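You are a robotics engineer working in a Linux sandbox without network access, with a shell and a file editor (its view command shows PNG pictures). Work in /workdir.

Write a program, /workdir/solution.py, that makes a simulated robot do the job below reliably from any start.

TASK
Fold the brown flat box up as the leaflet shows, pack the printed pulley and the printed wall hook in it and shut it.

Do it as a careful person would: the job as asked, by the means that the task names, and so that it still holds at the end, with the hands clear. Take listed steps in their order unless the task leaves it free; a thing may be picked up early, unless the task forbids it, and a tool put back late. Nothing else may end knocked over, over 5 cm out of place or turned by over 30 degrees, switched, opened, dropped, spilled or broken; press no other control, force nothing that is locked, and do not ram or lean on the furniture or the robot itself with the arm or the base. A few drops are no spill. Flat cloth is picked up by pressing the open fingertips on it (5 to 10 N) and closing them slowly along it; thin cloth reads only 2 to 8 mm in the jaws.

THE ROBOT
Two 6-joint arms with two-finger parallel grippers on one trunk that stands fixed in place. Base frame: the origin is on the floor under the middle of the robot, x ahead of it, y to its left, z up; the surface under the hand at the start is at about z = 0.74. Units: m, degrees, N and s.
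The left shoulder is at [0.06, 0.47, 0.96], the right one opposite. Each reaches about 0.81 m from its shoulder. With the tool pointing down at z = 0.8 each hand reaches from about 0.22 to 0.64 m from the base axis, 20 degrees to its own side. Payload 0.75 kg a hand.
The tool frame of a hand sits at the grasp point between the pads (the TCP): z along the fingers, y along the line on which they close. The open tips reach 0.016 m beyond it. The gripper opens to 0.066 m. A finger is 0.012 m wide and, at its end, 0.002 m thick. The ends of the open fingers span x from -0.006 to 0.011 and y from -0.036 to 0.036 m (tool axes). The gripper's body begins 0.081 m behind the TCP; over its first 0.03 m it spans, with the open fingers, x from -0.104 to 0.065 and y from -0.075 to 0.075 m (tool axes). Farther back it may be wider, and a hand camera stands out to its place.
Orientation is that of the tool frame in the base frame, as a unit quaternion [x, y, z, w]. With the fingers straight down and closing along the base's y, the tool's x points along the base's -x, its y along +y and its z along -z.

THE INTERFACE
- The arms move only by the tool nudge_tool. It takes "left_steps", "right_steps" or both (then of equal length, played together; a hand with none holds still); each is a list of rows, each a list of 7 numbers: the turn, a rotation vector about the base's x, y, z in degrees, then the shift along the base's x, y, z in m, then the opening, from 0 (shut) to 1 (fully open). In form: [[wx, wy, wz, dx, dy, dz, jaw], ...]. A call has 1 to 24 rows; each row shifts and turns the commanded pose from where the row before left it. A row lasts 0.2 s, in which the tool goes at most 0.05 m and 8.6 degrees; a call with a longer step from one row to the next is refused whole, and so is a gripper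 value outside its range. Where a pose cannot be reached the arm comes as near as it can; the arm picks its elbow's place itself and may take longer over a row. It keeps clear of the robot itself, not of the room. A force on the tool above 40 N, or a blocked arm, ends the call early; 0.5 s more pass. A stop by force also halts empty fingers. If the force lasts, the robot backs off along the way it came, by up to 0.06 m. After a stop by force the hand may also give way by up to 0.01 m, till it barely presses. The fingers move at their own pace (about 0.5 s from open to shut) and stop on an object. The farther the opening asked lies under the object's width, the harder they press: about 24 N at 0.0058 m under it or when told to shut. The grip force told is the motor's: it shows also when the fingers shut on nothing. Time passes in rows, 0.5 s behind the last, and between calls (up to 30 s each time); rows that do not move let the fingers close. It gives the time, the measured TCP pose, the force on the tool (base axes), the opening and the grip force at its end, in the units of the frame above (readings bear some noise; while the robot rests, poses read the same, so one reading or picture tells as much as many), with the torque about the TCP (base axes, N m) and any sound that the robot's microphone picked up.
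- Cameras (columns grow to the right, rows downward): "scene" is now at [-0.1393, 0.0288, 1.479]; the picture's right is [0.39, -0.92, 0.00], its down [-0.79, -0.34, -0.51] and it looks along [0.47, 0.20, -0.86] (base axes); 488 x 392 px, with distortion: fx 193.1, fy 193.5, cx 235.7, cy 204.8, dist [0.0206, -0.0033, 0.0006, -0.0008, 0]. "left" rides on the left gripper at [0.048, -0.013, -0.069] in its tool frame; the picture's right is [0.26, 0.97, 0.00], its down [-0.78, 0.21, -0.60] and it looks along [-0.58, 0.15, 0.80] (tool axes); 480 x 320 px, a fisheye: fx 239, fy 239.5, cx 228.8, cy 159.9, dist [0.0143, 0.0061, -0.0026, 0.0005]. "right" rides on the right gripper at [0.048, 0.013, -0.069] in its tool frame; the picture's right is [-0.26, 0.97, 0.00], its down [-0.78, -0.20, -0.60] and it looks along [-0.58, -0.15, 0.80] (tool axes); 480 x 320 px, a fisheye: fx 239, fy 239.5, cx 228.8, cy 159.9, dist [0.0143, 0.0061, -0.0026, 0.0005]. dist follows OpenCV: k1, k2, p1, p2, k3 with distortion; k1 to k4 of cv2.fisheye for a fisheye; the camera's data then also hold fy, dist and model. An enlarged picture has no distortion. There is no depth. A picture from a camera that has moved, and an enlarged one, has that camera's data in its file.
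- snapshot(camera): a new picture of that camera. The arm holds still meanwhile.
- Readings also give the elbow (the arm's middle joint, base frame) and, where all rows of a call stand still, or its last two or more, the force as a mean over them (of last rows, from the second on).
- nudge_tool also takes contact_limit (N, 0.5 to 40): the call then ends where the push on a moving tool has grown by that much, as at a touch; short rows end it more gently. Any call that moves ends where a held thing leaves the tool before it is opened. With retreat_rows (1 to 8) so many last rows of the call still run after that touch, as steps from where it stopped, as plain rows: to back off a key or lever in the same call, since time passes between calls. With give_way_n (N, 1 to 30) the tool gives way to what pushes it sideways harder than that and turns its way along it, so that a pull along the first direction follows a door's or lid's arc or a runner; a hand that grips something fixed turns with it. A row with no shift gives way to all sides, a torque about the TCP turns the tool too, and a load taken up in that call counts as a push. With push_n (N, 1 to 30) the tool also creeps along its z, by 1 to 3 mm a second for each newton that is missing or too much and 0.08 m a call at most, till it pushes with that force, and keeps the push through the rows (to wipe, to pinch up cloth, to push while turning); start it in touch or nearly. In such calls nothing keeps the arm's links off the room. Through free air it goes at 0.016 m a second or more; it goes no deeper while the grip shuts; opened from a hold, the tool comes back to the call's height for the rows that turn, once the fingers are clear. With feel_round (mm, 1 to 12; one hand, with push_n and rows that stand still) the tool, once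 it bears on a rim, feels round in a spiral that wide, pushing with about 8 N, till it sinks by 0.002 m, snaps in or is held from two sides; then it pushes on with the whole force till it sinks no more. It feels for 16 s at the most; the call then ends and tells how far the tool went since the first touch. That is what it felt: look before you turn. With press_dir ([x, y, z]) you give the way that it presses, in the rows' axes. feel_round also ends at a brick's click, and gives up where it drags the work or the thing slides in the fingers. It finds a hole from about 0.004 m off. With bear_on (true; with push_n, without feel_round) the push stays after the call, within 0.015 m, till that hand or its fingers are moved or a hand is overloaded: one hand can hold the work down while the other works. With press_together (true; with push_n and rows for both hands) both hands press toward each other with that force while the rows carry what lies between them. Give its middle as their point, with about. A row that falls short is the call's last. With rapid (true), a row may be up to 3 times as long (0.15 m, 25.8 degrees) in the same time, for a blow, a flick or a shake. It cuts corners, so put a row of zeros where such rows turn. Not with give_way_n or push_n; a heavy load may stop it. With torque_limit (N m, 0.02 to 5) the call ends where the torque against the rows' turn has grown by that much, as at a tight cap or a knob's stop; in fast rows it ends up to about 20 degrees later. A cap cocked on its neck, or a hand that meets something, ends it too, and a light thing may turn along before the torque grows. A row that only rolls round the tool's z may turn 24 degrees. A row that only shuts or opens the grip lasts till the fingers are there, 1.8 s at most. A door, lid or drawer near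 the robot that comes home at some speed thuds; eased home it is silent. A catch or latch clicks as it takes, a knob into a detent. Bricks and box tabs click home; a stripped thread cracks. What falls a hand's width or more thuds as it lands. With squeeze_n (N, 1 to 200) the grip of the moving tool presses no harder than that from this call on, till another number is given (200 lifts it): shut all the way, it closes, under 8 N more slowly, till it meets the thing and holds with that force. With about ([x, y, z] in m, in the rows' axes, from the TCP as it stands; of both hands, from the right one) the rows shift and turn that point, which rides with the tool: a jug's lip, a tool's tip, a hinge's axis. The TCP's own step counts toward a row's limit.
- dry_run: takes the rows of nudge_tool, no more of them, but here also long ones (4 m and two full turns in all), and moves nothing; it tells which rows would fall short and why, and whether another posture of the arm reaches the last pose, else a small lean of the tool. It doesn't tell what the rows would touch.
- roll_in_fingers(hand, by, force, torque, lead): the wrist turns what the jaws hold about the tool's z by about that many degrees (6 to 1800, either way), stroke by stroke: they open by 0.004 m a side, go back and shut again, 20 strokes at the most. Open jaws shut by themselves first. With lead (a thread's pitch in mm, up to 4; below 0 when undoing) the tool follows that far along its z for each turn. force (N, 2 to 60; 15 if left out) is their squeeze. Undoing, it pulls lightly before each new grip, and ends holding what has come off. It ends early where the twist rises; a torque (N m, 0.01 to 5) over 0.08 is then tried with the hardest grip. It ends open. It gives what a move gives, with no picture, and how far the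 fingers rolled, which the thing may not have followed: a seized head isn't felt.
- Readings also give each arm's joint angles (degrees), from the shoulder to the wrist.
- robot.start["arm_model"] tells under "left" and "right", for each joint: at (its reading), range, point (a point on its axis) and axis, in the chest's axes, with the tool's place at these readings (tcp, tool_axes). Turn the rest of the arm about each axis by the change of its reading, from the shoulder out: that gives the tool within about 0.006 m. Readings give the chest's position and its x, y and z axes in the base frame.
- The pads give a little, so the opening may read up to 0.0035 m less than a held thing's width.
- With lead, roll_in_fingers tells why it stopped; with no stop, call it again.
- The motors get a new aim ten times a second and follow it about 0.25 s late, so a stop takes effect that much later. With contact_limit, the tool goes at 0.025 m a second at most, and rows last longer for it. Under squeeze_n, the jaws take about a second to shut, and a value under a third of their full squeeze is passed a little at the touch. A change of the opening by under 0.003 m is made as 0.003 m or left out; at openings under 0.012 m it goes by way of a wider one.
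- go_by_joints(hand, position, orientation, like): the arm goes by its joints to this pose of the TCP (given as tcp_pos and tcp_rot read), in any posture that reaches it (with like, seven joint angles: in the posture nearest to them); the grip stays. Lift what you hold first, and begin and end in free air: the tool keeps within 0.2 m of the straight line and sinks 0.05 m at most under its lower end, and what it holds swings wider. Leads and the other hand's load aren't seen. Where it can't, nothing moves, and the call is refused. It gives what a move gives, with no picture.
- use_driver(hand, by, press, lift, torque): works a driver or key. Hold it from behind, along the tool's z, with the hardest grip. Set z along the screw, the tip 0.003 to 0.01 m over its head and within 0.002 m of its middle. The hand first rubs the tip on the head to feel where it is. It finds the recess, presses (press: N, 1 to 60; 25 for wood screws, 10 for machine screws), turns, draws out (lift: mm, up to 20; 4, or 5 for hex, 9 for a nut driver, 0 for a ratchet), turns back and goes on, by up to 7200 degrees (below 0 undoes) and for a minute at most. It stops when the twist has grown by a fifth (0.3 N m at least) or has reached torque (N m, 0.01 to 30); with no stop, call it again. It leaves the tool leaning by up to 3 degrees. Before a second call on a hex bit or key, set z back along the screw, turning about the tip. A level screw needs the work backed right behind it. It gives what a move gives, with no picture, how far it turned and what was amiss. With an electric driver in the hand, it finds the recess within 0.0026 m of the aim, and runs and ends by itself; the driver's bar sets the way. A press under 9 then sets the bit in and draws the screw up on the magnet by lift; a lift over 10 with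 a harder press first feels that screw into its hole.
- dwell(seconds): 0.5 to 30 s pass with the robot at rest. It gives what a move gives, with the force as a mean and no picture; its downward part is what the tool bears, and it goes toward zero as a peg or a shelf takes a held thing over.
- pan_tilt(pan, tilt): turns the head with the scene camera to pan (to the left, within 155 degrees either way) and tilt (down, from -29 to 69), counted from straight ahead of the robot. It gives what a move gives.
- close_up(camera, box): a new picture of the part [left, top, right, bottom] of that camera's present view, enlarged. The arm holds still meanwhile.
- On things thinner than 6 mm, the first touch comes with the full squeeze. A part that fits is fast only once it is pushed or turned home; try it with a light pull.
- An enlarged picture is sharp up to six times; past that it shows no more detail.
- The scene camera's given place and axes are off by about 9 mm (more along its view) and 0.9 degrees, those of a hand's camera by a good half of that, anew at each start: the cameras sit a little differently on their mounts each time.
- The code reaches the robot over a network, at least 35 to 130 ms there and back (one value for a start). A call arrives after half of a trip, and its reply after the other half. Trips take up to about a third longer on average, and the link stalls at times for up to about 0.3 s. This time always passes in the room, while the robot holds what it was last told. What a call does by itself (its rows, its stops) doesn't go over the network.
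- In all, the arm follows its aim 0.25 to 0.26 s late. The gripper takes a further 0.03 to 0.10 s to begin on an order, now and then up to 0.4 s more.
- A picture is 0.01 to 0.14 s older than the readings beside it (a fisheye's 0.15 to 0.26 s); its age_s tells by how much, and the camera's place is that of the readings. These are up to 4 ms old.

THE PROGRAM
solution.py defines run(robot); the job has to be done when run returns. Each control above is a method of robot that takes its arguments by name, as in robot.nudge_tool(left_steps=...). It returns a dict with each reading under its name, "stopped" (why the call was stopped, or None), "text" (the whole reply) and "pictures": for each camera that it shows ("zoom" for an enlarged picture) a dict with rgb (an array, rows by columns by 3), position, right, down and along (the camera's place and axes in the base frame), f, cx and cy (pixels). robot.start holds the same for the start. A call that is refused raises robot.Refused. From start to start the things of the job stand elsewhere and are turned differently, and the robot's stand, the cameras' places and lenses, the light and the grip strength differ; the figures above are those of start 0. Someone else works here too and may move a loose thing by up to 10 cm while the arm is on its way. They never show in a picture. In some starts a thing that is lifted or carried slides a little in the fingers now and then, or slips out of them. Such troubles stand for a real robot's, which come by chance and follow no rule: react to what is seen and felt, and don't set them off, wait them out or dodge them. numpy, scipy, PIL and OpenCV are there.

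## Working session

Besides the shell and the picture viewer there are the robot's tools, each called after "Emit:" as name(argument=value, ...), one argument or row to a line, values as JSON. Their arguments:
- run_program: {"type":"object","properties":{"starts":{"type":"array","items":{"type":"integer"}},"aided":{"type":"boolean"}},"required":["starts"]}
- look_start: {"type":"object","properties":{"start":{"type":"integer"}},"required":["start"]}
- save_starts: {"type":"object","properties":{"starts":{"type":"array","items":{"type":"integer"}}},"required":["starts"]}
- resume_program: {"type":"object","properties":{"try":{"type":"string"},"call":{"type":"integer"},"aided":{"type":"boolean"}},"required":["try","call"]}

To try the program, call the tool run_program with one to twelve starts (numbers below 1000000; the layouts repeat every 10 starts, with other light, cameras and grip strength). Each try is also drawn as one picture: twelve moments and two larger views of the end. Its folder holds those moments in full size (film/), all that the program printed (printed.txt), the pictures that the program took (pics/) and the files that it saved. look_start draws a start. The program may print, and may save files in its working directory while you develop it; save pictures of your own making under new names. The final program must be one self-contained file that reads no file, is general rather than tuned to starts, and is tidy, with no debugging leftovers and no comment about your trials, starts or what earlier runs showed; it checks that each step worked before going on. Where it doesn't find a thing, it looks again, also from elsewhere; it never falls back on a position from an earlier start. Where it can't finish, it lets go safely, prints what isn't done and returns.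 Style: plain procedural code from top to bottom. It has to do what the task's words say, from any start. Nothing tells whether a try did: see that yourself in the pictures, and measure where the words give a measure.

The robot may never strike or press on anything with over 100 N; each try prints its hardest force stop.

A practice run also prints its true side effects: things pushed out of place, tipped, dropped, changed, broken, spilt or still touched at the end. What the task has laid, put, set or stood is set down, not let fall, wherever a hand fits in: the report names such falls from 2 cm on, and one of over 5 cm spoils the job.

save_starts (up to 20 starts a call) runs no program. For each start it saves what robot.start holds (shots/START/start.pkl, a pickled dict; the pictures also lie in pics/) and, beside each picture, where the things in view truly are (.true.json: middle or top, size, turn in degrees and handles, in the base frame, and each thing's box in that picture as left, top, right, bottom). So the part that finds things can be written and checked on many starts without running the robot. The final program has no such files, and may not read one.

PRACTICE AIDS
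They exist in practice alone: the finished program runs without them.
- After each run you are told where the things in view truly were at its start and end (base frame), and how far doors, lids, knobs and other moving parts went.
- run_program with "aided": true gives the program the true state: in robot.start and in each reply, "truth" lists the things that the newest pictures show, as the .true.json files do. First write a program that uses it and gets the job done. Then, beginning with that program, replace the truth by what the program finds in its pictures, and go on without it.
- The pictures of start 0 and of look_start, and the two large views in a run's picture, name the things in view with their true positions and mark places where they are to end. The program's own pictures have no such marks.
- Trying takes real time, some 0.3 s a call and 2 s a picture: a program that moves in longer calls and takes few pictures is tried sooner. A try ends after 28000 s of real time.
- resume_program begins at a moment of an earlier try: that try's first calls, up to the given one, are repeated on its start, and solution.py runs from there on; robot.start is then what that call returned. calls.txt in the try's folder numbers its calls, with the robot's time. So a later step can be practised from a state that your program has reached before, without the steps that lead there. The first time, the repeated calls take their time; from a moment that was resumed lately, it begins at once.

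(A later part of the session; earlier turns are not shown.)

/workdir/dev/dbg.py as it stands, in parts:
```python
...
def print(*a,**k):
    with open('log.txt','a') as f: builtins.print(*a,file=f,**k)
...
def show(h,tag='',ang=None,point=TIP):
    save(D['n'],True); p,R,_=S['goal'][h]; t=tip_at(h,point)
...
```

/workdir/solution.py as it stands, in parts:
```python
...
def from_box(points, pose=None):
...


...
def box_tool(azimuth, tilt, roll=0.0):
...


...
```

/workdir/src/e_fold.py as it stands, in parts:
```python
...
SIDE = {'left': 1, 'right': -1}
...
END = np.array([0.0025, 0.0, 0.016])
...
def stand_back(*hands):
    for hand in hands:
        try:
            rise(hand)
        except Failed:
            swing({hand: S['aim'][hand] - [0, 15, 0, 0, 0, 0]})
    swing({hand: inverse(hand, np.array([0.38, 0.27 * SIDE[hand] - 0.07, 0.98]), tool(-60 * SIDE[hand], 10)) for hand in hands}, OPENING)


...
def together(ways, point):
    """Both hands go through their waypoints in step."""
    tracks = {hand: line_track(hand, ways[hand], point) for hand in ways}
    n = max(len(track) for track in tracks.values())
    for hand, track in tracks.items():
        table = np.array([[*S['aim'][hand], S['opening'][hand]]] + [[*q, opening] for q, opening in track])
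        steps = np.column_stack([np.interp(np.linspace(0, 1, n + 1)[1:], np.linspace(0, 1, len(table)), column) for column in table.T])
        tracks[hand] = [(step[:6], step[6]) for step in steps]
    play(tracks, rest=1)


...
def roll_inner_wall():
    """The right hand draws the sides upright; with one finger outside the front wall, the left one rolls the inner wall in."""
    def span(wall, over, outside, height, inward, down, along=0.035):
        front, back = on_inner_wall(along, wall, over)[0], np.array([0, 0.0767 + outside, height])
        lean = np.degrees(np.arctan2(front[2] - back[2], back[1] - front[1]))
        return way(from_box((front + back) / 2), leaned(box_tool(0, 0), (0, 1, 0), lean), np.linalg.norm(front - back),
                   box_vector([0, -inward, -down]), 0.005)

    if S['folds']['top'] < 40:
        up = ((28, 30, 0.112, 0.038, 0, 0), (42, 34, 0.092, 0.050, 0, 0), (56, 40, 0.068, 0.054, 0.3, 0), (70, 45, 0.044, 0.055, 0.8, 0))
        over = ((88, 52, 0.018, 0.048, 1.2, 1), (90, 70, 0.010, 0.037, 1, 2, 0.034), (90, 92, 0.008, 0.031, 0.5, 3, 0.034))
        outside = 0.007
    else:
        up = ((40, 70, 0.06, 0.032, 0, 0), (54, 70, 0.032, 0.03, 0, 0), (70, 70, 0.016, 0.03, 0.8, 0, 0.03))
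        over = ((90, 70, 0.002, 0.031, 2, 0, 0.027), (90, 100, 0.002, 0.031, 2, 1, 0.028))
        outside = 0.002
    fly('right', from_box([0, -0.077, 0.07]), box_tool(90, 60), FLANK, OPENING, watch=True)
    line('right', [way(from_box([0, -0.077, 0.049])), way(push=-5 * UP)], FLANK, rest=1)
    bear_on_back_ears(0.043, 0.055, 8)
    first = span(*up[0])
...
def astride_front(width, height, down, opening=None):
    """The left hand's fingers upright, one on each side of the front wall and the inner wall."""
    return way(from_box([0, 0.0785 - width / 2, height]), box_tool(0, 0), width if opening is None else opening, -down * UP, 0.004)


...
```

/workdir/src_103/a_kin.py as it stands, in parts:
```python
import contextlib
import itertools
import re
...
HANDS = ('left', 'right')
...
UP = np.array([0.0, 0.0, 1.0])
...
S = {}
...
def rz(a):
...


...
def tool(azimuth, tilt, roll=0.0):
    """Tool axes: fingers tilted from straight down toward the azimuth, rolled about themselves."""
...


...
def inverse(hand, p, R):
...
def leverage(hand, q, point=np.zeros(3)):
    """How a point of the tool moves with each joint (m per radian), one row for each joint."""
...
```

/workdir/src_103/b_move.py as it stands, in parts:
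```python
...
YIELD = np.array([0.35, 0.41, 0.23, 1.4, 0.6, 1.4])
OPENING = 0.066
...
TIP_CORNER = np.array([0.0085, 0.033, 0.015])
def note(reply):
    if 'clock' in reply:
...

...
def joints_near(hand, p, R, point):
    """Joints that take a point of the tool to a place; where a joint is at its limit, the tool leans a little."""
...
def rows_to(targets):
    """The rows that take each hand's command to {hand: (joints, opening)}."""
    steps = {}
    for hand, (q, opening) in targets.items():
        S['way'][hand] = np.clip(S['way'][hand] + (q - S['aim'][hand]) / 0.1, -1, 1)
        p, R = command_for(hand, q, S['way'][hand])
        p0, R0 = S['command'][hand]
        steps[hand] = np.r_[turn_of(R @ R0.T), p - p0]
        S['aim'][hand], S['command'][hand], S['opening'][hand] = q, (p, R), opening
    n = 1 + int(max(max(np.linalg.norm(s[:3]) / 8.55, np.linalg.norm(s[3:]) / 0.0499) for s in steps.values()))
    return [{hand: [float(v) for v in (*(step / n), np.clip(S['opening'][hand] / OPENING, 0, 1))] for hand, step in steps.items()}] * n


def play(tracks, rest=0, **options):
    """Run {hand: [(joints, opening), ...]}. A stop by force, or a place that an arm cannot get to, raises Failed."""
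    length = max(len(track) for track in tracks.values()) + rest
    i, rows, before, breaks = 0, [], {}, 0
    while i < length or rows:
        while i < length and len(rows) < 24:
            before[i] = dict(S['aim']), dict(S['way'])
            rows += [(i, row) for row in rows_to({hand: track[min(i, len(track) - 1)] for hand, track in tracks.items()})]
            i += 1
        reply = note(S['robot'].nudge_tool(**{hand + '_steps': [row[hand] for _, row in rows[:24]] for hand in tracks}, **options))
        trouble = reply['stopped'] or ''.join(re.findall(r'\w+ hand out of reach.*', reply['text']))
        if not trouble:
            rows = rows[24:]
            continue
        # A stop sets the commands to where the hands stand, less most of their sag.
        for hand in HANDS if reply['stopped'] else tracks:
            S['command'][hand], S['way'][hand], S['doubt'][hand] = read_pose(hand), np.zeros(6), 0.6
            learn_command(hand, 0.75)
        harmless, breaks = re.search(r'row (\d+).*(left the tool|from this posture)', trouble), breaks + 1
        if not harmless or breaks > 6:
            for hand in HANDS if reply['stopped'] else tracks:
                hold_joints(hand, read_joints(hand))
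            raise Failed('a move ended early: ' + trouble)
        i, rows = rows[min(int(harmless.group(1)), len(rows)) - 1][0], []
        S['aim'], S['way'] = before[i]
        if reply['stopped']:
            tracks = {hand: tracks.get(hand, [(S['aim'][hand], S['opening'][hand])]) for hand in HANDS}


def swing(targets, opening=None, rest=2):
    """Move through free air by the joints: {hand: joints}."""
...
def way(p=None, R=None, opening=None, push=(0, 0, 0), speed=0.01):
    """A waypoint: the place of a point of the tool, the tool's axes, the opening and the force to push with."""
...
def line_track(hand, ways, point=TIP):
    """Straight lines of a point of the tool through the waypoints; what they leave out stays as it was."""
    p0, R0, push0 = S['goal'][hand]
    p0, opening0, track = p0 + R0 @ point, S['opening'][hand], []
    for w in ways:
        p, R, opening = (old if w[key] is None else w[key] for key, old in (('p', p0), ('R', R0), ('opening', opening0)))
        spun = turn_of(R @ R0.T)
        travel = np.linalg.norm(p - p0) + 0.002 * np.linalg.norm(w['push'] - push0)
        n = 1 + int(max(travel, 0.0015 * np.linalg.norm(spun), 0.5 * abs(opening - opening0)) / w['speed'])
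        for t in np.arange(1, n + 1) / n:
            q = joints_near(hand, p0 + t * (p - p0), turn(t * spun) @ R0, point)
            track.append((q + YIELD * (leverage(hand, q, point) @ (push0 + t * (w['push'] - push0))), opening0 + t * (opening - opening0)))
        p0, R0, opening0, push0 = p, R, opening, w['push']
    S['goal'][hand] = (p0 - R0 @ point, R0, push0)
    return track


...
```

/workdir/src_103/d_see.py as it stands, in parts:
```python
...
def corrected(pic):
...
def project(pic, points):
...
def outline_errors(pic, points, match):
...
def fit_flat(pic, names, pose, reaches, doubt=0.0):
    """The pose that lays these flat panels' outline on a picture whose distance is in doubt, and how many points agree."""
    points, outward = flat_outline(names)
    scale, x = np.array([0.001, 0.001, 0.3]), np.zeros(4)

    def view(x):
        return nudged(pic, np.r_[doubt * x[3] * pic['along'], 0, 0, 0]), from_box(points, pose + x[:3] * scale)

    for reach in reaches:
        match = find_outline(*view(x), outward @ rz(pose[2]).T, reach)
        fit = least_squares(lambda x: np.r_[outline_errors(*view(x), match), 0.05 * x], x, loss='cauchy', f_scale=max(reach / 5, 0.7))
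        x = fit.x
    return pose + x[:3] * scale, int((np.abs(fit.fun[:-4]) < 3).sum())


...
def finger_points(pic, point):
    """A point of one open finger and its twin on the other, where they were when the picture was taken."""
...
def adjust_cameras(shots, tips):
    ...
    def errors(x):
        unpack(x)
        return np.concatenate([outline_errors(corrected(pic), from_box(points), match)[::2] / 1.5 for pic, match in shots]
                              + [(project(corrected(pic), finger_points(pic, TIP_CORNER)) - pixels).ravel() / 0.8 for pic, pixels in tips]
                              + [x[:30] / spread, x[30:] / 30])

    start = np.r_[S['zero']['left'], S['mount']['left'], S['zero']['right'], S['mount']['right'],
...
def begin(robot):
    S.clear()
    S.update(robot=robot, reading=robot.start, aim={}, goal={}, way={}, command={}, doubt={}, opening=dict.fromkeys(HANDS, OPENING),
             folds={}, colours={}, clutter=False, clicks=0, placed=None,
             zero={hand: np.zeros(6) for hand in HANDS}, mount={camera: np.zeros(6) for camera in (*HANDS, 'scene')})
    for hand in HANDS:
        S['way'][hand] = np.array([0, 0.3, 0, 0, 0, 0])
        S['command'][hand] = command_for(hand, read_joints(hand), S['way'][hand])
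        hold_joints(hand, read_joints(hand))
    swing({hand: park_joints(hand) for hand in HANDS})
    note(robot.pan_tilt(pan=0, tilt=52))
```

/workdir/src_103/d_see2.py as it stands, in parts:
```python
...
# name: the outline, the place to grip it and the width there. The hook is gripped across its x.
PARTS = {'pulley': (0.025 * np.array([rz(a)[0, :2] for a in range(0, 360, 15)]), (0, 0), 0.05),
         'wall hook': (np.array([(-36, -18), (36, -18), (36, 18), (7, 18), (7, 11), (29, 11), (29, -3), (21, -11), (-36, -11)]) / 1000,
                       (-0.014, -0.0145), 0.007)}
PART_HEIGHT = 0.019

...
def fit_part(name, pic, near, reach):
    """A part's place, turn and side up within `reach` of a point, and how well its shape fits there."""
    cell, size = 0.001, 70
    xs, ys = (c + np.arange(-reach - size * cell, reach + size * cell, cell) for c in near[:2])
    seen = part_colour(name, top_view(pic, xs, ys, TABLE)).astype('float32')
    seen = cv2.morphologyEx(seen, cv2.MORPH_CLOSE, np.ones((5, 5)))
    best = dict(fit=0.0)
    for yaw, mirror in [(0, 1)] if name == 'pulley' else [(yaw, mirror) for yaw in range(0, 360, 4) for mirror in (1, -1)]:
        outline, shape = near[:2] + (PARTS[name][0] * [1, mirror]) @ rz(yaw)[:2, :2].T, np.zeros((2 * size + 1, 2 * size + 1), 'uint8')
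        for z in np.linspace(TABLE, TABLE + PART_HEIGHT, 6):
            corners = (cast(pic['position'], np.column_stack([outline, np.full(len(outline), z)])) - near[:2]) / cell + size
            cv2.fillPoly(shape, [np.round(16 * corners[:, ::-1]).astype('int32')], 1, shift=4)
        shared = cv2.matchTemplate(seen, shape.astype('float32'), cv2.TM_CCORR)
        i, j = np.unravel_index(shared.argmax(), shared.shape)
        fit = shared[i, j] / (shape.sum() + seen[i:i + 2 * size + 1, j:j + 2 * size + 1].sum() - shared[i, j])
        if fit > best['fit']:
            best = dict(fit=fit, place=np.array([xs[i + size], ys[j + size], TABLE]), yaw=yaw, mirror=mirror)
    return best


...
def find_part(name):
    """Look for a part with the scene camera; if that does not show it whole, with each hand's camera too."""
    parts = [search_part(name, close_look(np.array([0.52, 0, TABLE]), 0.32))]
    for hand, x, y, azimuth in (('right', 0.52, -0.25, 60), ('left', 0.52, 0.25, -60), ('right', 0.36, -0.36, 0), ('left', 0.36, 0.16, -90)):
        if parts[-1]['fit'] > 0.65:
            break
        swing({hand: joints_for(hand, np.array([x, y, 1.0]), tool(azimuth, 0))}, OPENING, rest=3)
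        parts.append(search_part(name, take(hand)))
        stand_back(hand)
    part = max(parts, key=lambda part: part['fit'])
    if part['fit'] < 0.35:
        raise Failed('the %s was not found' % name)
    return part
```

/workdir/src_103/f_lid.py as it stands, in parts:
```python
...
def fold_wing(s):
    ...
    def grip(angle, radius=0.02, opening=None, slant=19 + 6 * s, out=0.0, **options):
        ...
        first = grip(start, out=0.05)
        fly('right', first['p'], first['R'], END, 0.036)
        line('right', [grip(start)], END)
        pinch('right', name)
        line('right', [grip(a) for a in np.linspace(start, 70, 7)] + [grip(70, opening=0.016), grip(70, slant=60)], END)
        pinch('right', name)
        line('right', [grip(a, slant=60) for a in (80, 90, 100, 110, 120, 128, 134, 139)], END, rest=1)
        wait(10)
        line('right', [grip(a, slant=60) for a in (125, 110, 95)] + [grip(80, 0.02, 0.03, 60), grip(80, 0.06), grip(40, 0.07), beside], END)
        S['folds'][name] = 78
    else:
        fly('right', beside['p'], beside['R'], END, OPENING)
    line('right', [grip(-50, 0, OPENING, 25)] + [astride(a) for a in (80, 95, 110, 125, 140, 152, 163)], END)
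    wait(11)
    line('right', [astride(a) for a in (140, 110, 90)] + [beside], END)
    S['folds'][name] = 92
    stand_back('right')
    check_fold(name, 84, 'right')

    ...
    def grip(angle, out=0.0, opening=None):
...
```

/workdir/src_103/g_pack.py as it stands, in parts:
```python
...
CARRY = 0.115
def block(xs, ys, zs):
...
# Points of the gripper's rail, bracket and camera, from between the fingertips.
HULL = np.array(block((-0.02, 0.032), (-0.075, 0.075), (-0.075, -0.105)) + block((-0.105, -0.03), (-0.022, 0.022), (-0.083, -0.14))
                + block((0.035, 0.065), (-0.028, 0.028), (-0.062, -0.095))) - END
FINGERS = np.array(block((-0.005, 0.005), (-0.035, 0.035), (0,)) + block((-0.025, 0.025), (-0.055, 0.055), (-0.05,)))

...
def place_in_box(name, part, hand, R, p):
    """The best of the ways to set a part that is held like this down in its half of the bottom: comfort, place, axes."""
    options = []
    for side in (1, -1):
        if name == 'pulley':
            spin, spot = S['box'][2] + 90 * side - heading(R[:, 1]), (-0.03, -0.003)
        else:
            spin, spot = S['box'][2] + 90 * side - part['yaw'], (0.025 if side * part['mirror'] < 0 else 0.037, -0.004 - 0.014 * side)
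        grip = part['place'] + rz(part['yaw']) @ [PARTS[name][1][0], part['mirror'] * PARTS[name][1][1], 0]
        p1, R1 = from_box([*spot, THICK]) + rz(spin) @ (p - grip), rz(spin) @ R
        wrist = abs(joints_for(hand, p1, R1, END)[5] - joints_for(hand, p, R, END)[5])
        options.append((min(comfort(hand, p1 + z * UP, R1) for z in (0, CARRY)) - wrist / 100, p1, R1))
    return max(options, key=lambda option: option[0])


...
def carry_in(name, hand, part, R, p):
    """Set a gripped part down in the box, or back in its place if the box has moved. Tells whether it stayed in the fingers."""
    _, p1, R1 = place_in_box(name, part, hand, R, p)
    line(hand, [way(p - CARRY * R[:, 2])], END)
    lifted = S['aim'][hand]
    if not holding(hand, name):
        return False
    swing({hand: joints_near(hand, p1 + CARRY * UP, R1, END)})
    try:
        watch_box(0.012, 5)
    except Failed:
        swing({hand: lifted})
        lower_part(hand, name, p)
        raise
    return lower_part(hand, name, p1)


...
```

```bash
cd /workdir; python3 - <<'EOF'
def sub(f,a,b):
    s=open('src/'+f).read(); assert s.count(a)==1,(f,a,s.count(a)); open('src/'+f,'w').write(s.replace(a,b))
sub('a_kin.py','import contextlib\n','''"""Fold a flat mailer box in the leaflet's order, pack the pulley and the wall hook in it and shut it.

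The flat blank first serves as a target to calibrate both arms and all three cameras. From then on the box is a model of
hinged panels, which is matched to new pictures before each step and after each fold. Card springs back, so each crease is
bent past its angle and held there for some seconds. A step that fails is tried again from what the cameras then show.
"""
import contextlib
''')
sub('b_move.py',"""    return [{hand: [float(v) for v in (*(step / n), np.clip(S['opening'][hand] / OPENING, 0, 1))] for hand, step in steps.items()}] * n
""","""    jaws = {hand: np.clip(S['opening'][hand] / OPENING, 0, 1) for hand in steps}
    return [{hand: np.r_[step / n, jaws[hand]].tolist() for hand, step in steps.items()}] * n
""")
sub('b_move.py',"""        reply = note(S['robot'].nudge_tool(**{hand + '_steps': [row[hand] for _, row in rows[:24]] for hand in tracks}, **options))
""","""        steps = {hand + '_steps': [row[hand] for _, row in rows[:24]] for hand in tracks}
        reply = note(S['robot'].nudge_tool(**steps, **options))
""")
sub('b_move.py',"""            track.append((q + YIELD * (leverage(hand, q, point) @ (push0 + t * (w['push'] - push0))), opening0 + t * (opening - opening0)))
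""","""            torques = leverage(hand, q, point) @ (push0 + t * (w['push'] - push0))
            track.append((q + YIELD * torques, opening0 + t * (opening - opening0)))
""")
sub('d_see.py',"""0.05 * x], x, loss='cauchy', f_scale=max(reach / 5, 0.7))
""","""0.05 * x], x,
                            loss='cauchy', f_scale=max(reach / 5, 0.7))
""")
sub('d_see.py',"""        return np.concatenate([outline_errors(corrected(pic), from_box(points), match)[::2] / 1.5 for pic, match in shots]
                              + [(project(corrected(pic), finger_points(pic, TIP_CORNER)) - pixels).ravel() / 0.8 for pic, pixels in tips]
                              + [x[:30] / spread, x[30:] / 30])
""","""        edges = [outline_errors(corrected(pic), from_box(points), match)[::2] / 1.5 for pic, match in shots]
        corners = [(project(corrected(pic), finger_points(pic, TIP_CORNER)) - pixels).ravel() / 0.8 for pic, pixels in tips]
        return np.concatenate([*edges, *corners, x[:30] / spread, x[30:] / 30])
""")
sub('d_see.py',"""doubt={}, opening=dict.fromkeys(HANDS, OPENING),
             folds={}, colours""","""doubt={},
             opening=dict.fromkeys(HANDS, OPENING), folds={}, colours""")
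s=open('src/d_see.py').read().rstrip('\n')+'\n'; open('src/d_see.py','w').write(s)
sub('d_see2.py',"""PARTS = {'pulley': (0.025 * np.array([rz(a)[0, :2] for a in range(0, 360, 15)]), (0, 0), 0.05),
         'wall hook': (np.array([(-36, -18), (36, -18), (36, 18), (7, 18), (7, 11), (29, 11), (29, -3), (21, -11), (-36, -11)]) / 1000,
                       (-0.014, -0.0145), 0.007)}
""","""PARTS = {'pulley': (0.025 * np.array([rz(a)[0, :2] for a in range(0, 360, 15)]), (0, 0), 0.05),
         'wall hook': (np.array([(-36, -18), (36, -18), (36, 18), (7, 18), (7, 11), (29, 11), (29, -3), (21, -11),
                                 (-36, -11)]) / 1000, (-0.014, -0.0145), 0.007)}
""")
sub('d_see2.py',"""        outline, shape = near[:2] + (PARTS[name][0] * [1, mirror]) @ rz(yaw)[:2, :2].T, np.zeros((2 * size + 1, 2 * size + 1), 'uint8')
""","""        outline = near[:2] + (PARTS[name][0] * [1, mirror]) @ rz(yaw)[:2, :2].T
        shape = np.zeros((2 * size + 1, 2 * size + 1), 'uint8')
""")
sub('d_see2.py',"""('left', 0.52, 0.25, -60), ('right', 0.36, -0.36, 0), ('left', 0.36, 0.16, -90)):
""","""('left', 0.52, 0.25, -60),
                                ('right', 0.36, -0.36, 0), ('left', 0.36, 0.16, -90)):
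""")
sub('e_fold.py',"""    swing({hand: inverse(hand, np.array([0.38, 0.27 * SIDE[hand] - 0.07, 0.98]), tool(-60 * SIDE[hand], 10)) for hand in hands}, OPENING)
""","""    places = {hand: np.array([0.38, 0.27 * SIDE[hand] - 0.07, 0.98]) for hand in hands}
    swing({hand: inverse(hand, places[hand], tool(-60 * SIDE[hand], 10)) for hand in hands}, OPENING)
""")
sub('e_fold.py',"""        steps = np.column_stack([np.interp(np.linspace(0, 1, n + 1)[1:], np.linspace(0, 1, len(table)), column) for column in table.T])
""","""        wanted, given = np.linspace(0, 1, n + 1)[1:], np.linspace(0, 1, len(table))
        steps = np.column_stack([np.interp(wanted, given, column) for column in table.T])
""")
sub('e_fold.py',"""(56, 40, 0.068, 0.054, 0.3, 0), (70, 45, 0.044, 0.055, 0.8, 0))
""","""(56, 40, 0.068, 0.054, 0.3, 0),
              (70, 45, 0.044, 0.055, 0.8, 0))
""")
sub('e_fold.py',"""    return way(from_box([0, 0.0785 - width / 2, height]), box_tool(0, 0), width if opening is None else opening, -down * UP, 0.004)
""","""    middle = from_box([0, 0.0785 - width / 2, height])
    return way(middle, box_tool(0, 0), width if opening is None else opening, -down * UP, 0.004)
""")
sub('f_lid.py',"""for a in (125, 110, 95)] + [grip(80, 0.02, 0.03, 60), grip(80, 0.06), grip(40, 0.07), beside], END)
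""","""for a in (125, 110, 95)]
             + [grip(80, 0.02, 0.03, 60), grip(80, 0.06), grip(40, 0.07), beside], END)
""")
sub('g_pack.py',"""(-0.075, -0.105)) + block((-0.105, -0.03), (-0.022, 0.022), (-0.083, -0.14))
""","""(-0.075, -0.105))
                + block((-0.105, -0.03), (-0.022, 0.022), (-0.083, -0.14))
""")
sub('g_pack.py',"""            spin, spot = S['box'][2] + 90 * side - part['yaw'], (0.025 if side * part['mirror'] < 0 else 0.037, -0.004 - 0.014 * side)
""","""            spin = S['box'][2] + 90 * side - part['yaw']
            spot = (0.025 if side * part['mirror'] < 0 else 0.037, -0.004 - 0.014 * side)
""")
sub('g_pack.py',"""    swing({hand: joints_near(hand, p1 + CARRY * UP, R1, END)})
    try:
""","""    try:
        swing({hand: joints_near(hand, p1 + CARRY * UP, R1, END)})
""")
EOF
cat src/*.py > solution.py; python3 -m py_compile solution.py; awk 'length>130' solution.py | wc -l; wc -l solution.py; grep -n -B4 "seeing the half" solution.py; python3 -c "import solution; print('ok')"; rm -rf __pycache__
```

```text
0
1631 solution.py
654-    swing({hand: park_joints(hand) for hand in HANDS})
655-    note(robot.pan_tilt(pan=0, tilt=52))
656-
657-
658:# ---------------------------------------------------------------- seeing the half-folded box and the parts
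ok
```

Emit:
run_program(
  starts=[264810,73951,918262,40573,586044,13795,804436,69127,377558,250619],
)

```text
start 264810: the program ran to its end; ended at 939 s after 471 calls; force stops 0; side effects: none; picture: runs/109_start264810/film.png
truly, at the start (base frame, m): brown flat box middle [0.435, 0.032, 0.741], turned 151.0 degrees; printed pulley middle [0.636, 0.155, 0.749], turned 121.0 degrees; brown flat box inside top [0.434, 0.03, 0.743], turned 151.0 degrees; printed wall hook middle [0.626, -0.047, 0.749], turned -62.0 degrees; brown flat box right front ear middle [0.393, 0.173, 0.741], turned to -0.0 degrees (shut 90.0, open 0.0); brown flat box right side middle [0.343, 0.084, 0.741], turned to -0.0 degrees (shut 90.0, open 0.0); brown flat box front wall middle [0.484, 0.12, 0.741], turned to -0.0 degrees (shut 90.0, open 0.0); brown flat box wall top middle [0.498, 0.144, 0.741], turned to -0.0 degrees (shut 90.0, open 0.0); brown flat box inner wall middle [0.511, 0.167, 0.741], turned to 0.0 degrees (shut 90.0, open 0.0); pin cap middle [0.375, 0.345, 0.746], turned 90.0 degrees; brown flat box lid middle [0.339, -0.139, 0.741], turned to -0.0 degrees (shut 90.0, open 0.0); brown flat box right back ear middle [0.294, -0.004, 0.741], turned to 0.0 degrees (shut 90.0, open 0.0); brown flat box back wall middle [0.386, -0.056, 0.741], turned to -0.0 degrees (shut 90.0, open 0.0); brown flat box right lid wing middle [0.254, -0.095, 0.741], turned to 0.0 degrees (shut 90.0, open 0.0); gear crank middle [0.445, 0.372, 0.754], turned -90.0 degrees; brown flat box left lid wing middle [0.42, -0.189, 0.741], turned to 0.0 degrees (shut 90.0, open 0.0)
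truly, at the end (base frame, m): brown flat box middle [0.416, 0.058, 0.741], turned -176.0 degrees; printed pulley middle [0.387, 0.05, 0.752], turned 149.0 degrees; brown flat box wall top middle [0.411, 0.132, 0.79], turned to 89.4 degrees (shut 90.0, open 0.0); brown flat box front wall middle [0.411, 0.135, 0.766], turned to 89.4 degrees (shut 90.0, open 0.0); brown flat box inner wall middle [0.411, 0.128, 0.766], turned to 90.2 degrees (shut 90.0, open 0.0); brown flat box lid flap middle [0.412, 0.123, 0.766], turned to 85.2 degrees (shut 90.0, open 0.0); brown flat box lid middle [0.417, 0.051, 0.788], turned to 93.9 degrees (shut 90.0, open 0.0); brown flat box right lid wing middle [0.34, 0.048, 0.769], turned to 90.6 degrees (shut 90.0, open 0.0); brown flat box right side middle [0.335, 0.052, 0.766], turned to 89.5 degrees (shut 90.0, open 0.0); folded teal t-shirt middle [0.392, -0.515, 0.771], turned -89.0 degrees; brown flat box left side middle [0.498, 0.064, 0.766], turned to 89.5 degrees (shut 90.0, open 0.0); folded teal t-shirt middle [0.395, -0.511, 0.75], turned -91.0 degrees; gear crank middle [0.445, 0.372, 0.754], turned -90.0 degrees; brown flat box back wall middle [0.422, -0.019, 0.766], turned to 87.4 degrees (shut 90.0, open 0.0); three-armed bridge middle [0.588, 0.365, 0.746], turned -90.0 degrees; sun gear middle [0.385, 0.535, 0.769], turned -83.0 degrees
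truly, parts that move: brown flat box right front ear turns from 90 (shut) to 0 (open) degrees: -0 at the start, -6.7 to 124.9 on the way, 89.6 at the end; brown flat box right side turns from 90 (shut) to 0 (open) degrees: -0 at the start, -0 to 133.3 on the way, 89.5 at the end; brown flat box front wall turns from 90 (shut) to 0 (open) degrees: -0 at the start, -0.2 to 95.6 on the way, 89.4 at the end; brown flat box wall top turns from 90 (shut) to 0 (open) degrees: -0 at the start, -0.2 to 97.4 on the way, 89.4 at the end; brown flat box inner wall turns from 90 (shut) to 0 (open) degrees: 0 at the start, 0 to 106.9 on the way, 90.2 at the end; brown flat box lid turns from 90 (shut) to 0 (open) degrees: -0 at the start, -5.6 to 93.9 on the way, 93.9 at the end; brown flat box right back ear turns from 90 (shut) to 0 (open) degrees: 0 at the start, -1 to 149.5 on the way, 89.5 at the end; brown flat box back wall turns from 90 (shut) to 0 (open) degrees: -0 at the start, -1.1 to 90.6 on the way, 87.4 at the end
The box is folded, packed and shut.

start 73951: the program ran to its end; ended at 978 s after 509 calls; force stops 0; side effects: none; picture: runs/109_start73951/film.png
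truly, at the start (base frame, m): brown flat box middle [0.481, 0.074, 0.741], turned 165.0 degrees; printed pulley middle [0.655, 0.1, 0.749], turned 90.0 degrees; brown flat box inside top [0.481, 0.072, 0.743], turned 165.0 degrees; printed wall hook middle [0.61, -0.205, 0.749], turned -101.0 degrees; brown flat box right front ear middle [0.407, 0.201, 0.741], turned to -0.0 degrees (shut 90.0, open 0.0); brown flat box right side middle [0.379, 0.102, 0.741], turned to -0.0 degrees (shut 90.0, open 0.0); brown flat box front wall middle [0.508, 0.171, 0.741], turned to -0.0 degrees (shut 90.0, open 0.0); brown flat box wall top middle [0.516, 0.198, 0.741], turned to -0.0 degrees (shut 90.0, open 0.0); folded teal t-shirt middle [0.392, -0.515, 0.771], turned -89.0 degrees; brown flat box inner wall middle [0.523, 0.224, 0.741], turned to 0.0 degrees (shut 90.0, open 0.0); brown flat box right back ear middle [0.353, 0.006, 0.741], turned to 0.0 degrees (shut 90.0, open 0.0); pin cap middle [0.375, 0.345, 0.746], turned 90.0 degrees; folded teal t-shirt middle [0.395, -0.511, 0.75], turned -91.0 degrees; gear crank middle [0.445, 0.372, 0.754], turned -90.0 degrees; brown flat box back wall middle [0.454, -0.023, 0.741], turned to -0.0 degrees (shut 90.0, open 0.0); pin cap middle [0.375, 0.4, 0.746], turned 90.0 degrees
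truly, at the end (base frame, m): brown flat box middle [0.407, 0.039, 0.741], turned -177.0 degrees; printed pulley middle [0.378, 0.032, 0.752], turned 120.0 degrees; brown flat box inside top [0.407, 0.037, 0.743], turned -177.0 degrees; brown flat box wall top middle [0.403, 0.112, 0.789], turned to 91.7 degrees (shut 90.0, open 0.0); brown flat box front wall middle [0.403, 0.116, 0.766], turned to 89.4 degrees (shut 90.0, open 0.0); brown flat box inner wall middle [0.403, 0.109, 0.766], turned to 88.3 degrees (shut 90.0, open 0.0); brown flat box lid flap middle [0.403, 0.104, 0.763], turned to 83.5 degrees (shut 90.0, open 0.0); brown flat box lid middle [0.407, 0.032, 0.786], turned to 95.1 degrees (shut 90.0, open 0.0); folded teal t-shirt middle [0.392, -0.515, 0.771], turned -89.0 degrees; brown flat box right lid wing middle [0.331, 0.03, 0.768], turned to 92.9 degrees (shut 90.0, open 0.0); brown flat box right side middle [0.325, 0.035, 0.766], turned to 89.7 degrees (shut 90.0, open 0.0); pin cap middle [0.375, 0.345, 0.746], turned 90.0 degrees; folded teal t-shirt middle [0.395, -0.511, 0.75], turned -91.0 degrees; brown flat box left lid wing middle [0.483, 0.038, 0.768], turned to 91.0 degrees (shut 90.0, open 0.0); brown flat box left side middle [0.488, 0.043, 0.766], turned to 89.7 degrees (shut 90.0, open 0.0); gear crank middle [0.445, 0.372, 0.754], turned -90.0 degrees
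truly, parts that move: brown flat box right front ear turns from 90 (shut) to 0 (open) degrees: -0 at the start, -1.7 to 125.5 on the way, 89.6 at the end; brown flat box right side turns from 90 (shut) to 0 (open) degrees: -0 at the start, -0 to 135.2 on the way, 89.7 at the end; brown flat box front wall turns from 90 (shut) to 0 (open) degrees: -0 at the start, -0.2 to 95.1 on the way, 89.4 at the end; brown flat box wall top turns from 90 (shut) to 0 (open) degrees: -0 at the start, -0.2 to 97.7 on the way, 91.7 at the end; brown flat box inner wall turns from 90 (shut) to 0 (open) degrees: 0 at the start, 0 to 108.1 on the way, 88.3 at the end; brown flat box right back ear turns from 90 (shut) to 0 (open) degrees: 0 at the start, -1.6 to 149.4 on the way, 90.1 at the end; brown flat box back wall turns from 90 (shut) to 0 (open) degrees: -0 at the start, -1.2 to 90.6 on the way, 87.5 at the end; brown flat box lid flap turns from 90 (shut) to 0 (open) degrees: 0 at the start, -23.5 to 97.6 on the way, 83.5 at the end
The box is folded, packed and shut.

start 918262: the program ran to its end; ended at 893 s after 460 calls; force stops 0; side effects: none; picture: runs/109_start918262/film.png
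truly, at the start (base frame, m): brown flat box middle [0.472, -0.099, 0.741], turned -171.0 degrees; printed pulley middle [0.596, 0.175, 0.749], turned 124.0 degrees; brown flat box inside top [0.472, -0.101, 0.743], turned -171.0 degrees; printed wall hook middle [0.665, -0.156, 0.749], turned -58.0 degrees; brown flat box right back ear middle [0.384, -0.215, 0.741], turned to 0.0 degrees (shut 90.0, open 0.0); brown flat box right lid wing middle [0.409, -0.311, 0.741], turned to 0.0 degrees (shut 90.0, open 0.0); brown flat box back wall middle [0.488, -0.199, 0.741], turned to -0.0 degrees (shut 90.0, open 0.0); brown flat box lid middle [0.503, -0.293, 0.741], turned to 0.0 degrees (shut 90.0, open 0.0); brown flat box right side middle [0.368, -0.116, 0.741], turned to -0.0 degrees (shut 90.0, open 0.0); brown flat box right front ear middle [0.352, -0.014, 0.741], turned to -0.0 degrees (shut 90.0, open 0.0); brown flat box inner wall middle [0.448, 0.054, 0.741], turned to 0.0 degrees (shut 90.0, open 0.0); brown flat box wall top middle [0.452, 0.028, 0.741], turned to 0.0 degrees (shut 90.0, open 0.0); brown flat box lid flap middle [0.517, -0.383, 0.741], turned to 0.0 degrees (shut 90.0, open 0.0); brown flat box front wall middle [0.457, 0.0, 0.741], turned to -0.0 degrees (shut 90.0, open 0.0); brown flat box left lid wing middle [0.597, -0.281, 0.741], turned to 0.0 degrees (shut 90.0, open 0.0); brown flat box left back ear middle [0.592, -0.182, 0.741], turned to 0.0 degrees (shut 90.0, open 0.0)
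truly, at the end (base frame, m): brown flat box middle [0.413, 0.046, 0.741], turned -177.0 degrees; printed pulley middle [0.383, 0.042, 0.752], turned 156.0 degrees; brown flat box wall top middle [0.408, 0.12, 0.789], turned to 91.9 degrees (shut 90.0, open 0.0); brown flat box front wall middle [0.408, 0.123, 0.766], turned to 89.4 degrees (shut 90.0, open 0.0); brown flat box lid flap middle [0.409, 0.112, 0.769], turned to 86.6 degrees (shut 90.0, open 0.0); brown flat box inner wall middle [0.408, 0.116, 0.766], turned to 87.3 degrees (shut 90.0, open 0.0); brown flat box lid middle [0.413, 0.039, 0.789], turned to 93.0 degrees (shut 90.0, open 0.0); brown flat box right lid wing middle [0.337, 0.038, 0.771], turned to 92.6 degrees (shut 90.0, open 0.0); brown flat box right side middle [0.331, 0.042, 0.766], turned to 89.4 degrees (shut 90.0, open 0.0); folded teal t-shirt middle [0.392, -0.515, 0.771], turned -89.0 degrees; brown flat box left side middle [0.494, 0.051, 0.766], turned to 89.4 degrees (shut 90.0, open 0.0); folded teal t-shirt middle [0.395, -0.511, 0.75], turned -91.0 degrees; gear crank middle [0.445, 0.372, 0.754], turned -90.0 degrees; brown flat box back wall middle [0.417, -0.031, 0.766], turned to 87.4 degrees (shut 90.0, open 0.0); three-armed bridge middle [0.588, 0.365, 0.746], turned -90.0 degrees; sun gear middle [0.385, 0.535, 0.769], turned -83.0 degrees
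truly, parts that move: brown flat box right back ear turns from 90 (shut) to 0 (open) degrees: 0 at the start, -3.6 to 151.1 on the way, 89.4 at the end; brown flat box right lid wing turns from 90 (shut) to 0 (open) degrees: 0 at the start, 0 to 159.4 on the way, 92.6 at the end; brown flat box back wall turns from 90 (shut) to 0 (open) degrees: -0 at the start, -1.1 to 90.6 on the way, 87.4 at the end; brown flat box lid turns from 90 (shut) to 0 (open) degrees: 0 at the start, -4.5 to 93 on the way, 93 at the end; brown flat box right side turns from 90 (shut) to 0 (open) degrees: -0 at the start, -0 to 136.3 on the way, 89.4 at the end; brown flat box right front ear turns from 90 (shut) to 0 (open) degrees: -0 at the start, -3.6 to 119.6 on the way, 89.6 at the end; brown flat box inner wall turns from 90 (shut) to 0 (open) degrees: 0 at the start, 0 to 106.6 on the way, 87.3 at the end; brown flat box wall top turns from 90 (shut) to 0 (open) degrees: 0 at the start, -0.1 to 97.4 on the way, 91.9 at the end
The box is folded, packed and shut.

start 40573: the program ran to its end; ended at 945 s after 501 calls; force stops 0; side effects: none; picture: runs/109_start40573/film.png
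truly, at the start (base frame, m): brown flat box middle [0.462, -0.088, 0.741], turned 173.0 degrees; printed pulley middle [0.556, 0.155, 0.749], turned 78.0 degrees; brown flat box inside top [0.462, -0.089, 0.743], turned 173.0 degrees; printed wall hook middle [0.621, -0.204, 0.749], turned -94.0 degrees; brown flat box back wall middle [0.449, -0.188, 0.741], turned to -0.0 degrees (shut 90.0, open 0.0); brown flat box lid middle [0.437, -0.282, 0.741], turned to 0.0 degrees (shut 90.0, open 0.0); brown flat box right lid wing middle [0.342, -0.273, 0.741], turned to 0.0 degrees (shut 90.0, open 0.0); brown flat box right back ear middle [0.345, -0.174, 0.741], turned to 0.0 degrees (shut 90.0, open 0.0); brown flat box left lid wing middle [0.532, -0.297, 0.741], turned to 0.0 degrees (shut 90.0, open 0.0); brown flat box left back ear middle [0.554, -0.2, 0.741], turned to 0.0 degrees (shut 90.0, open 0.0); brown flat box lid flap middle [0.426, -0.373, 0.741], turned to 0.0 degrees (shut 90.0, open 0.0); brown flat box right side middle [0.357, -0.074, 0.741], turned to -0.0 degrees (shut 90.0, open 0.0); brown flat box left side middle [0.567, -0.101, 0.741], turned to -0.0 degrees (shut 90.0, open 0.0); brown flat box right front ear middle [0.37, 0.027, 0.741], turned to -0.0 degrees (shut 90.0, open 0.0); brown flat box inner wall middle [0.482, 0.066, 0.741], turned to 0.0 degrees (shut 90.0, open 0.0); brown flat box wall top middle [0.478, 0.039, 0.741], turned to 0.0 degrees (shut 90.0, open 0.0)
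truly, at the end (base frame, m): brown flat box middle [0.414, 0.028, 0.741], turned -176.0 degrees; printed pulley middle [0.384, 0.023, 0.752], turned 109.0 degrees; brown flat box inside top [0.414, 0.026, 0.743], turned -176.0 degrees; brown flat box wall top middle [0.409, 0.101, 0.79], turned to 89.9 degrees (shut 90.0, open 0.0); brown flat box front wall middle [0.409, 0.105, 0.766], turned to 89.4 degrees (shut 90.0, open 0.0); brown flat box inner wall middle [0.409, 0.098, 0.766], turned to 89.9 degrees (shut 90.0, open 0.0); brown flat box lid flap middle [0.41, 0.093, 0.763], turned to 83.8 degrees (shut 90.0, open 0.0); brown flat box lid middle [0.414, 0.021, 0.786], turned to 95.1 degrees (shut 90.0, open 0.0); folded teal t-shirt middle [0.392, -0.515, 0.771], turned -89.0 degrees; brown flat box right side middle [0.332, 0.023, 0.766], turned to 89.7 degrees (shut 90.0, open 0.0); brown flat box right lid wing middle [0.338, 0.018, 0.768], turned to 92.9 degrees (shut 90.0, open 0.0); folded teal t-shirt middle [0.395, -0.511, 0.75], turned -91.0 degrees; gear crank middle [0.445, 0.372, 0.754], turned -90.0 degrees; brown flat box left side middle [0.495, 0.033, 0.766], turned to 89.7 degrees (shut 90.0, open 0.0); brown flat box back wall middle [0.418, -0.05, 0.766], turned to 87.5 degrees (shut 90.0, open 0.0); three-armed bridge middle [0.588, 0.365, 0.746], turned -90.0 degrees
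truly, parts that move: brown flat box back wall turns from 90 (shut) to 0 (open) degrees: -0 at the start, -1.1 to 90.6 on the way, 87.5 at the end; brown flat box lid turns from 90 (shut) to 0 (open) degrees: 0 at the start, -8.3 to 95.1 on the way, 95.1 at the end; brown flat box right lid wing turns from 90 (shut) to 0 (open) degrees: 0 at the start, 0 to 156.8 on the way, 92.9 at the end; brown flat box right back ear turns from 90 (shut) to 0 (open) degrees: 0 at the start, -2.4 to 147.8 on the way, 90 at the end; brown flat box left lid wing turns from 90 (shut) to 0 (open) degrees: 0 at the start, 0 to 159.1 on the way, 92.5 at the end; brown flat box left back ear turns from 90 (shut) to 0 (open) degrees: 0 at the start, -3.6 to 149.6 on the way, 90 at the end; brown flat box lid flap turns from 90 (shut) to 0 (open) degrees: 0 at the start, -28.1 to 99.4 on the way, 83.8 at the end; brown flat box right side turns from 90 (shut) to 0 (open) degrees: -0 at the start, -0 to 135.6 on the way, 89.7 at the end
The box is folded, packed and shut.

start 586044: the program ran to its end; ended at 953 s after 505 calls; force stops 0; side effects: none; picture: runs/109_start586044/film.png
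truly, at the start (base frame, m): brown flat box middle [0.482, 0.033, 0.741], turned 169.0 degrees; printed pulley middle [0.671, 0.122, 0.749], turned 100.0 degrees; brown flat box inside top [0.482, 0.031, 0.743], turned 169.0 degrees; printed wall hook middle [0.617, -0.157, 0.749], turned -114.0 degrees; brown flat box right front ear middle [0.398, 0.153, 0.741], turned to -0.0 degrees (shut 90.0, open 0.0); pin cap middle [0.375, 0.345, 0.746], turned 90.0 degrees; brown flat box inner wall middle [0.511, 0.185, 0.741], turned to 0.0 degrees (shut 90.0, open 0.0); brown flat box wall top middle [0.506, 0.159, 0.741], turned to -0.0 degrees (shut 90.0, open 0.0); brown flat box front wall middle [0.501, 0.132, 0.741], turned to -0.0 degrees (shut 90.0, open 0.0); brown flat box right side middle [0.378, 0.053, 0.741], turned to -0.0 degrees (shut 90.0, open 0.0); folded teal t-shirt middle [0.392, -0.515, 0.771], turned -89.0 degrees; gear crank middle [0.445, 0.372, 0.754], turned -90.0 degrees; pin cap middle [0.375, 0.4, 0.746], turned 90.0 degrees; folded teal t-shirt middle [0.395, -0.511, 0.75], turned -91.0 degrees; pin cap middle [0.375, 0.455, 0.746], turned 90.0 degrees; brown flat box right back ear middle [0.359, -0.046, 0.741], turned to 0.0 degrees (shut 90.0, open 0.0)
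truly, at the end (base frame, m): brown flat box middle [0.417, 0.027, 0.741], turned -176.0 degrees; printed pulley middle [0.386, 0.022, 0.752], turned 134.0 degrees; brown flat box wall top middle [0.412, 0.1, 0.79], turned to 89.5 degrees (shut 90.0, open 0.0); brown flat box front wall middle [0.412, 0.103, 0.766], turned to 89.4 degrees (shut 90.0, open 0.0); brown flat box inner wall middle [0.413, 0.096, 0.766], turned to 89.6 degrees (shut 90.0, open 0.0); brown flat box lid flap middle [0.413, 0.092, 0.763], turned to 84.6 degrees (shut 90.0, open 0.0); brown flat box lid middle [0.418, 0.02, 0.786], turned to 95.1 degrees (shut 90.0, open 0.0); folded teal t-shirt middle [0.392, -0.515, 0.771], turned -89.0 degrees; brown flat box right side middle [0.336, 0.021, 0.766], turned to 89.7 degrees (shut 90.0, open 0.0); brown flat box right lid wing middle [0.342, 0.016, 0.768], turned to 92.9 degrees (shut 90.0, open 0.0); folded teal t-shirt middle [0.395, -0.511, 0.75], turned -91.0 degrees; gear crank middle [0.445, 0.372, 0.754], turned -90.0 degrees; brown flat box left lid wing middle [0.494, 0.027, 0.768], turned to 90.6 degrees (shut 90.0, open 0.0); brown flat box left side middle [0.499, 0.032, 0.766], turned to 89.7 degrees (shut 90.0, open 0.0); brown flat box back wall middle [0.423, -0.051, 0.766], turned to 87.5 degrees (shut 90.0, open 0.0); three-armed bridge middle [0.588, 0.365, 0.746], turned -90.0 degrees
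truly, parts that move: brown flat box right front ear turns from 90 (shut) to 0 (open) degrees: -0 at the start, -0.8 to 122.9 on the way, 89.6 at the end; brown flat box inner wall turns from 90 (shut) to 0 (open) degrees: 0 at the start, 0 to 106.6 on the way, 89.6 at the end; brown flat box wall top turns from 90 (shut) to 0 (open) degrees: -0 at the start, -0.2 to 97.6 on the way, 89.5 at the end; brown flat box front wall turns from 90 (shut) to 0 (open) degrees: -0 at the start, -0.2 to 96 on the way, 89.4 at the end; brown flat box right side turns from 90 (shut) to 0 (open) degrees: -0 at the start, -0 to 134.6 on the way, 89.7 at the end; brown flat box right back ear turns from 90 (shut) to 0 (open) degrees: 0 at the start, -1 to 147.8 on the way, 90.3 at the end; brown flat box lid flap turns from 90 (shut) to 0 (open) degrees: 0 at the start, -24.3 to 98.1 on the way, 84.6 at the end; brown flat box lid turns from 90 (shut) to 0 (open) degrees: 0 at the start, -10.2 to 95.1 on the way, 95.1 at the end
The box is folded, packed and shut.

start 13795: the program ran to its end; ended at 969 s after 510 calls; force stops 0; side effects: none; picture: runs/109_start13795/film.png
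truly, at the start (base frame, m): brown flat box middle [0.454, -0.07, 0.741], turned 161.0 degrees; printed pulley middle [0.663, 0.123, 0.749], turned 110.0 degrees; brown flat box inside top [0.453, -0.071, 0.743], turned 161.0 degrees; printed wall hook middle [0.657, -0.12, 0.749], turned -115.0 degrees; planet gear middle [0.385, 0.695, 0.752], turned 101.0 degrees; brown flat box lid middle [0.391, -0.256, 0.741], turned to 0.0 degrees (shut 90.0, open 0.0); planet gear middle [0.41, 0.772, 0.752], turned 112.0 degrees; brown flat box right lid wing middle [0.3, -0.228, 0.741], turned to 0.0 degrees (shut 90.0, open 0.0); brown flat box back wall middle [0.422, -0.165, 0.741], turned to -0.0 degrees (shut 90.0, open 0.0); brown flat box right back ear middle [0.322, -0.131, 0.741], turned to 0.0 degrees (shut 90.0, open 0.0); sun gear middle [0.385, 0.535, 0.769], turned -83.0 degrees; brown flat box lid flap middle [0.362, -0.342, 0.741], turned to 0.0 degrees (shut 90.0, open 0.0); brown flat box left lid wing middle [0.481, -0.289, 0.741], turned to 0.0 degrees (shut 90.0, open 0.0); brown flat box left back ear middle [0.522, -0.198, 0.741], turned to 0.0 degrees (shut 90.0, open 0.0); brown flat box right side middle [0.354, -0.036, 0.741], turned to 0.0 degrees (shut 90.0, open 0.0); ring gear middle [0.56, 0.715, 0.748], turned -90.0 degrees
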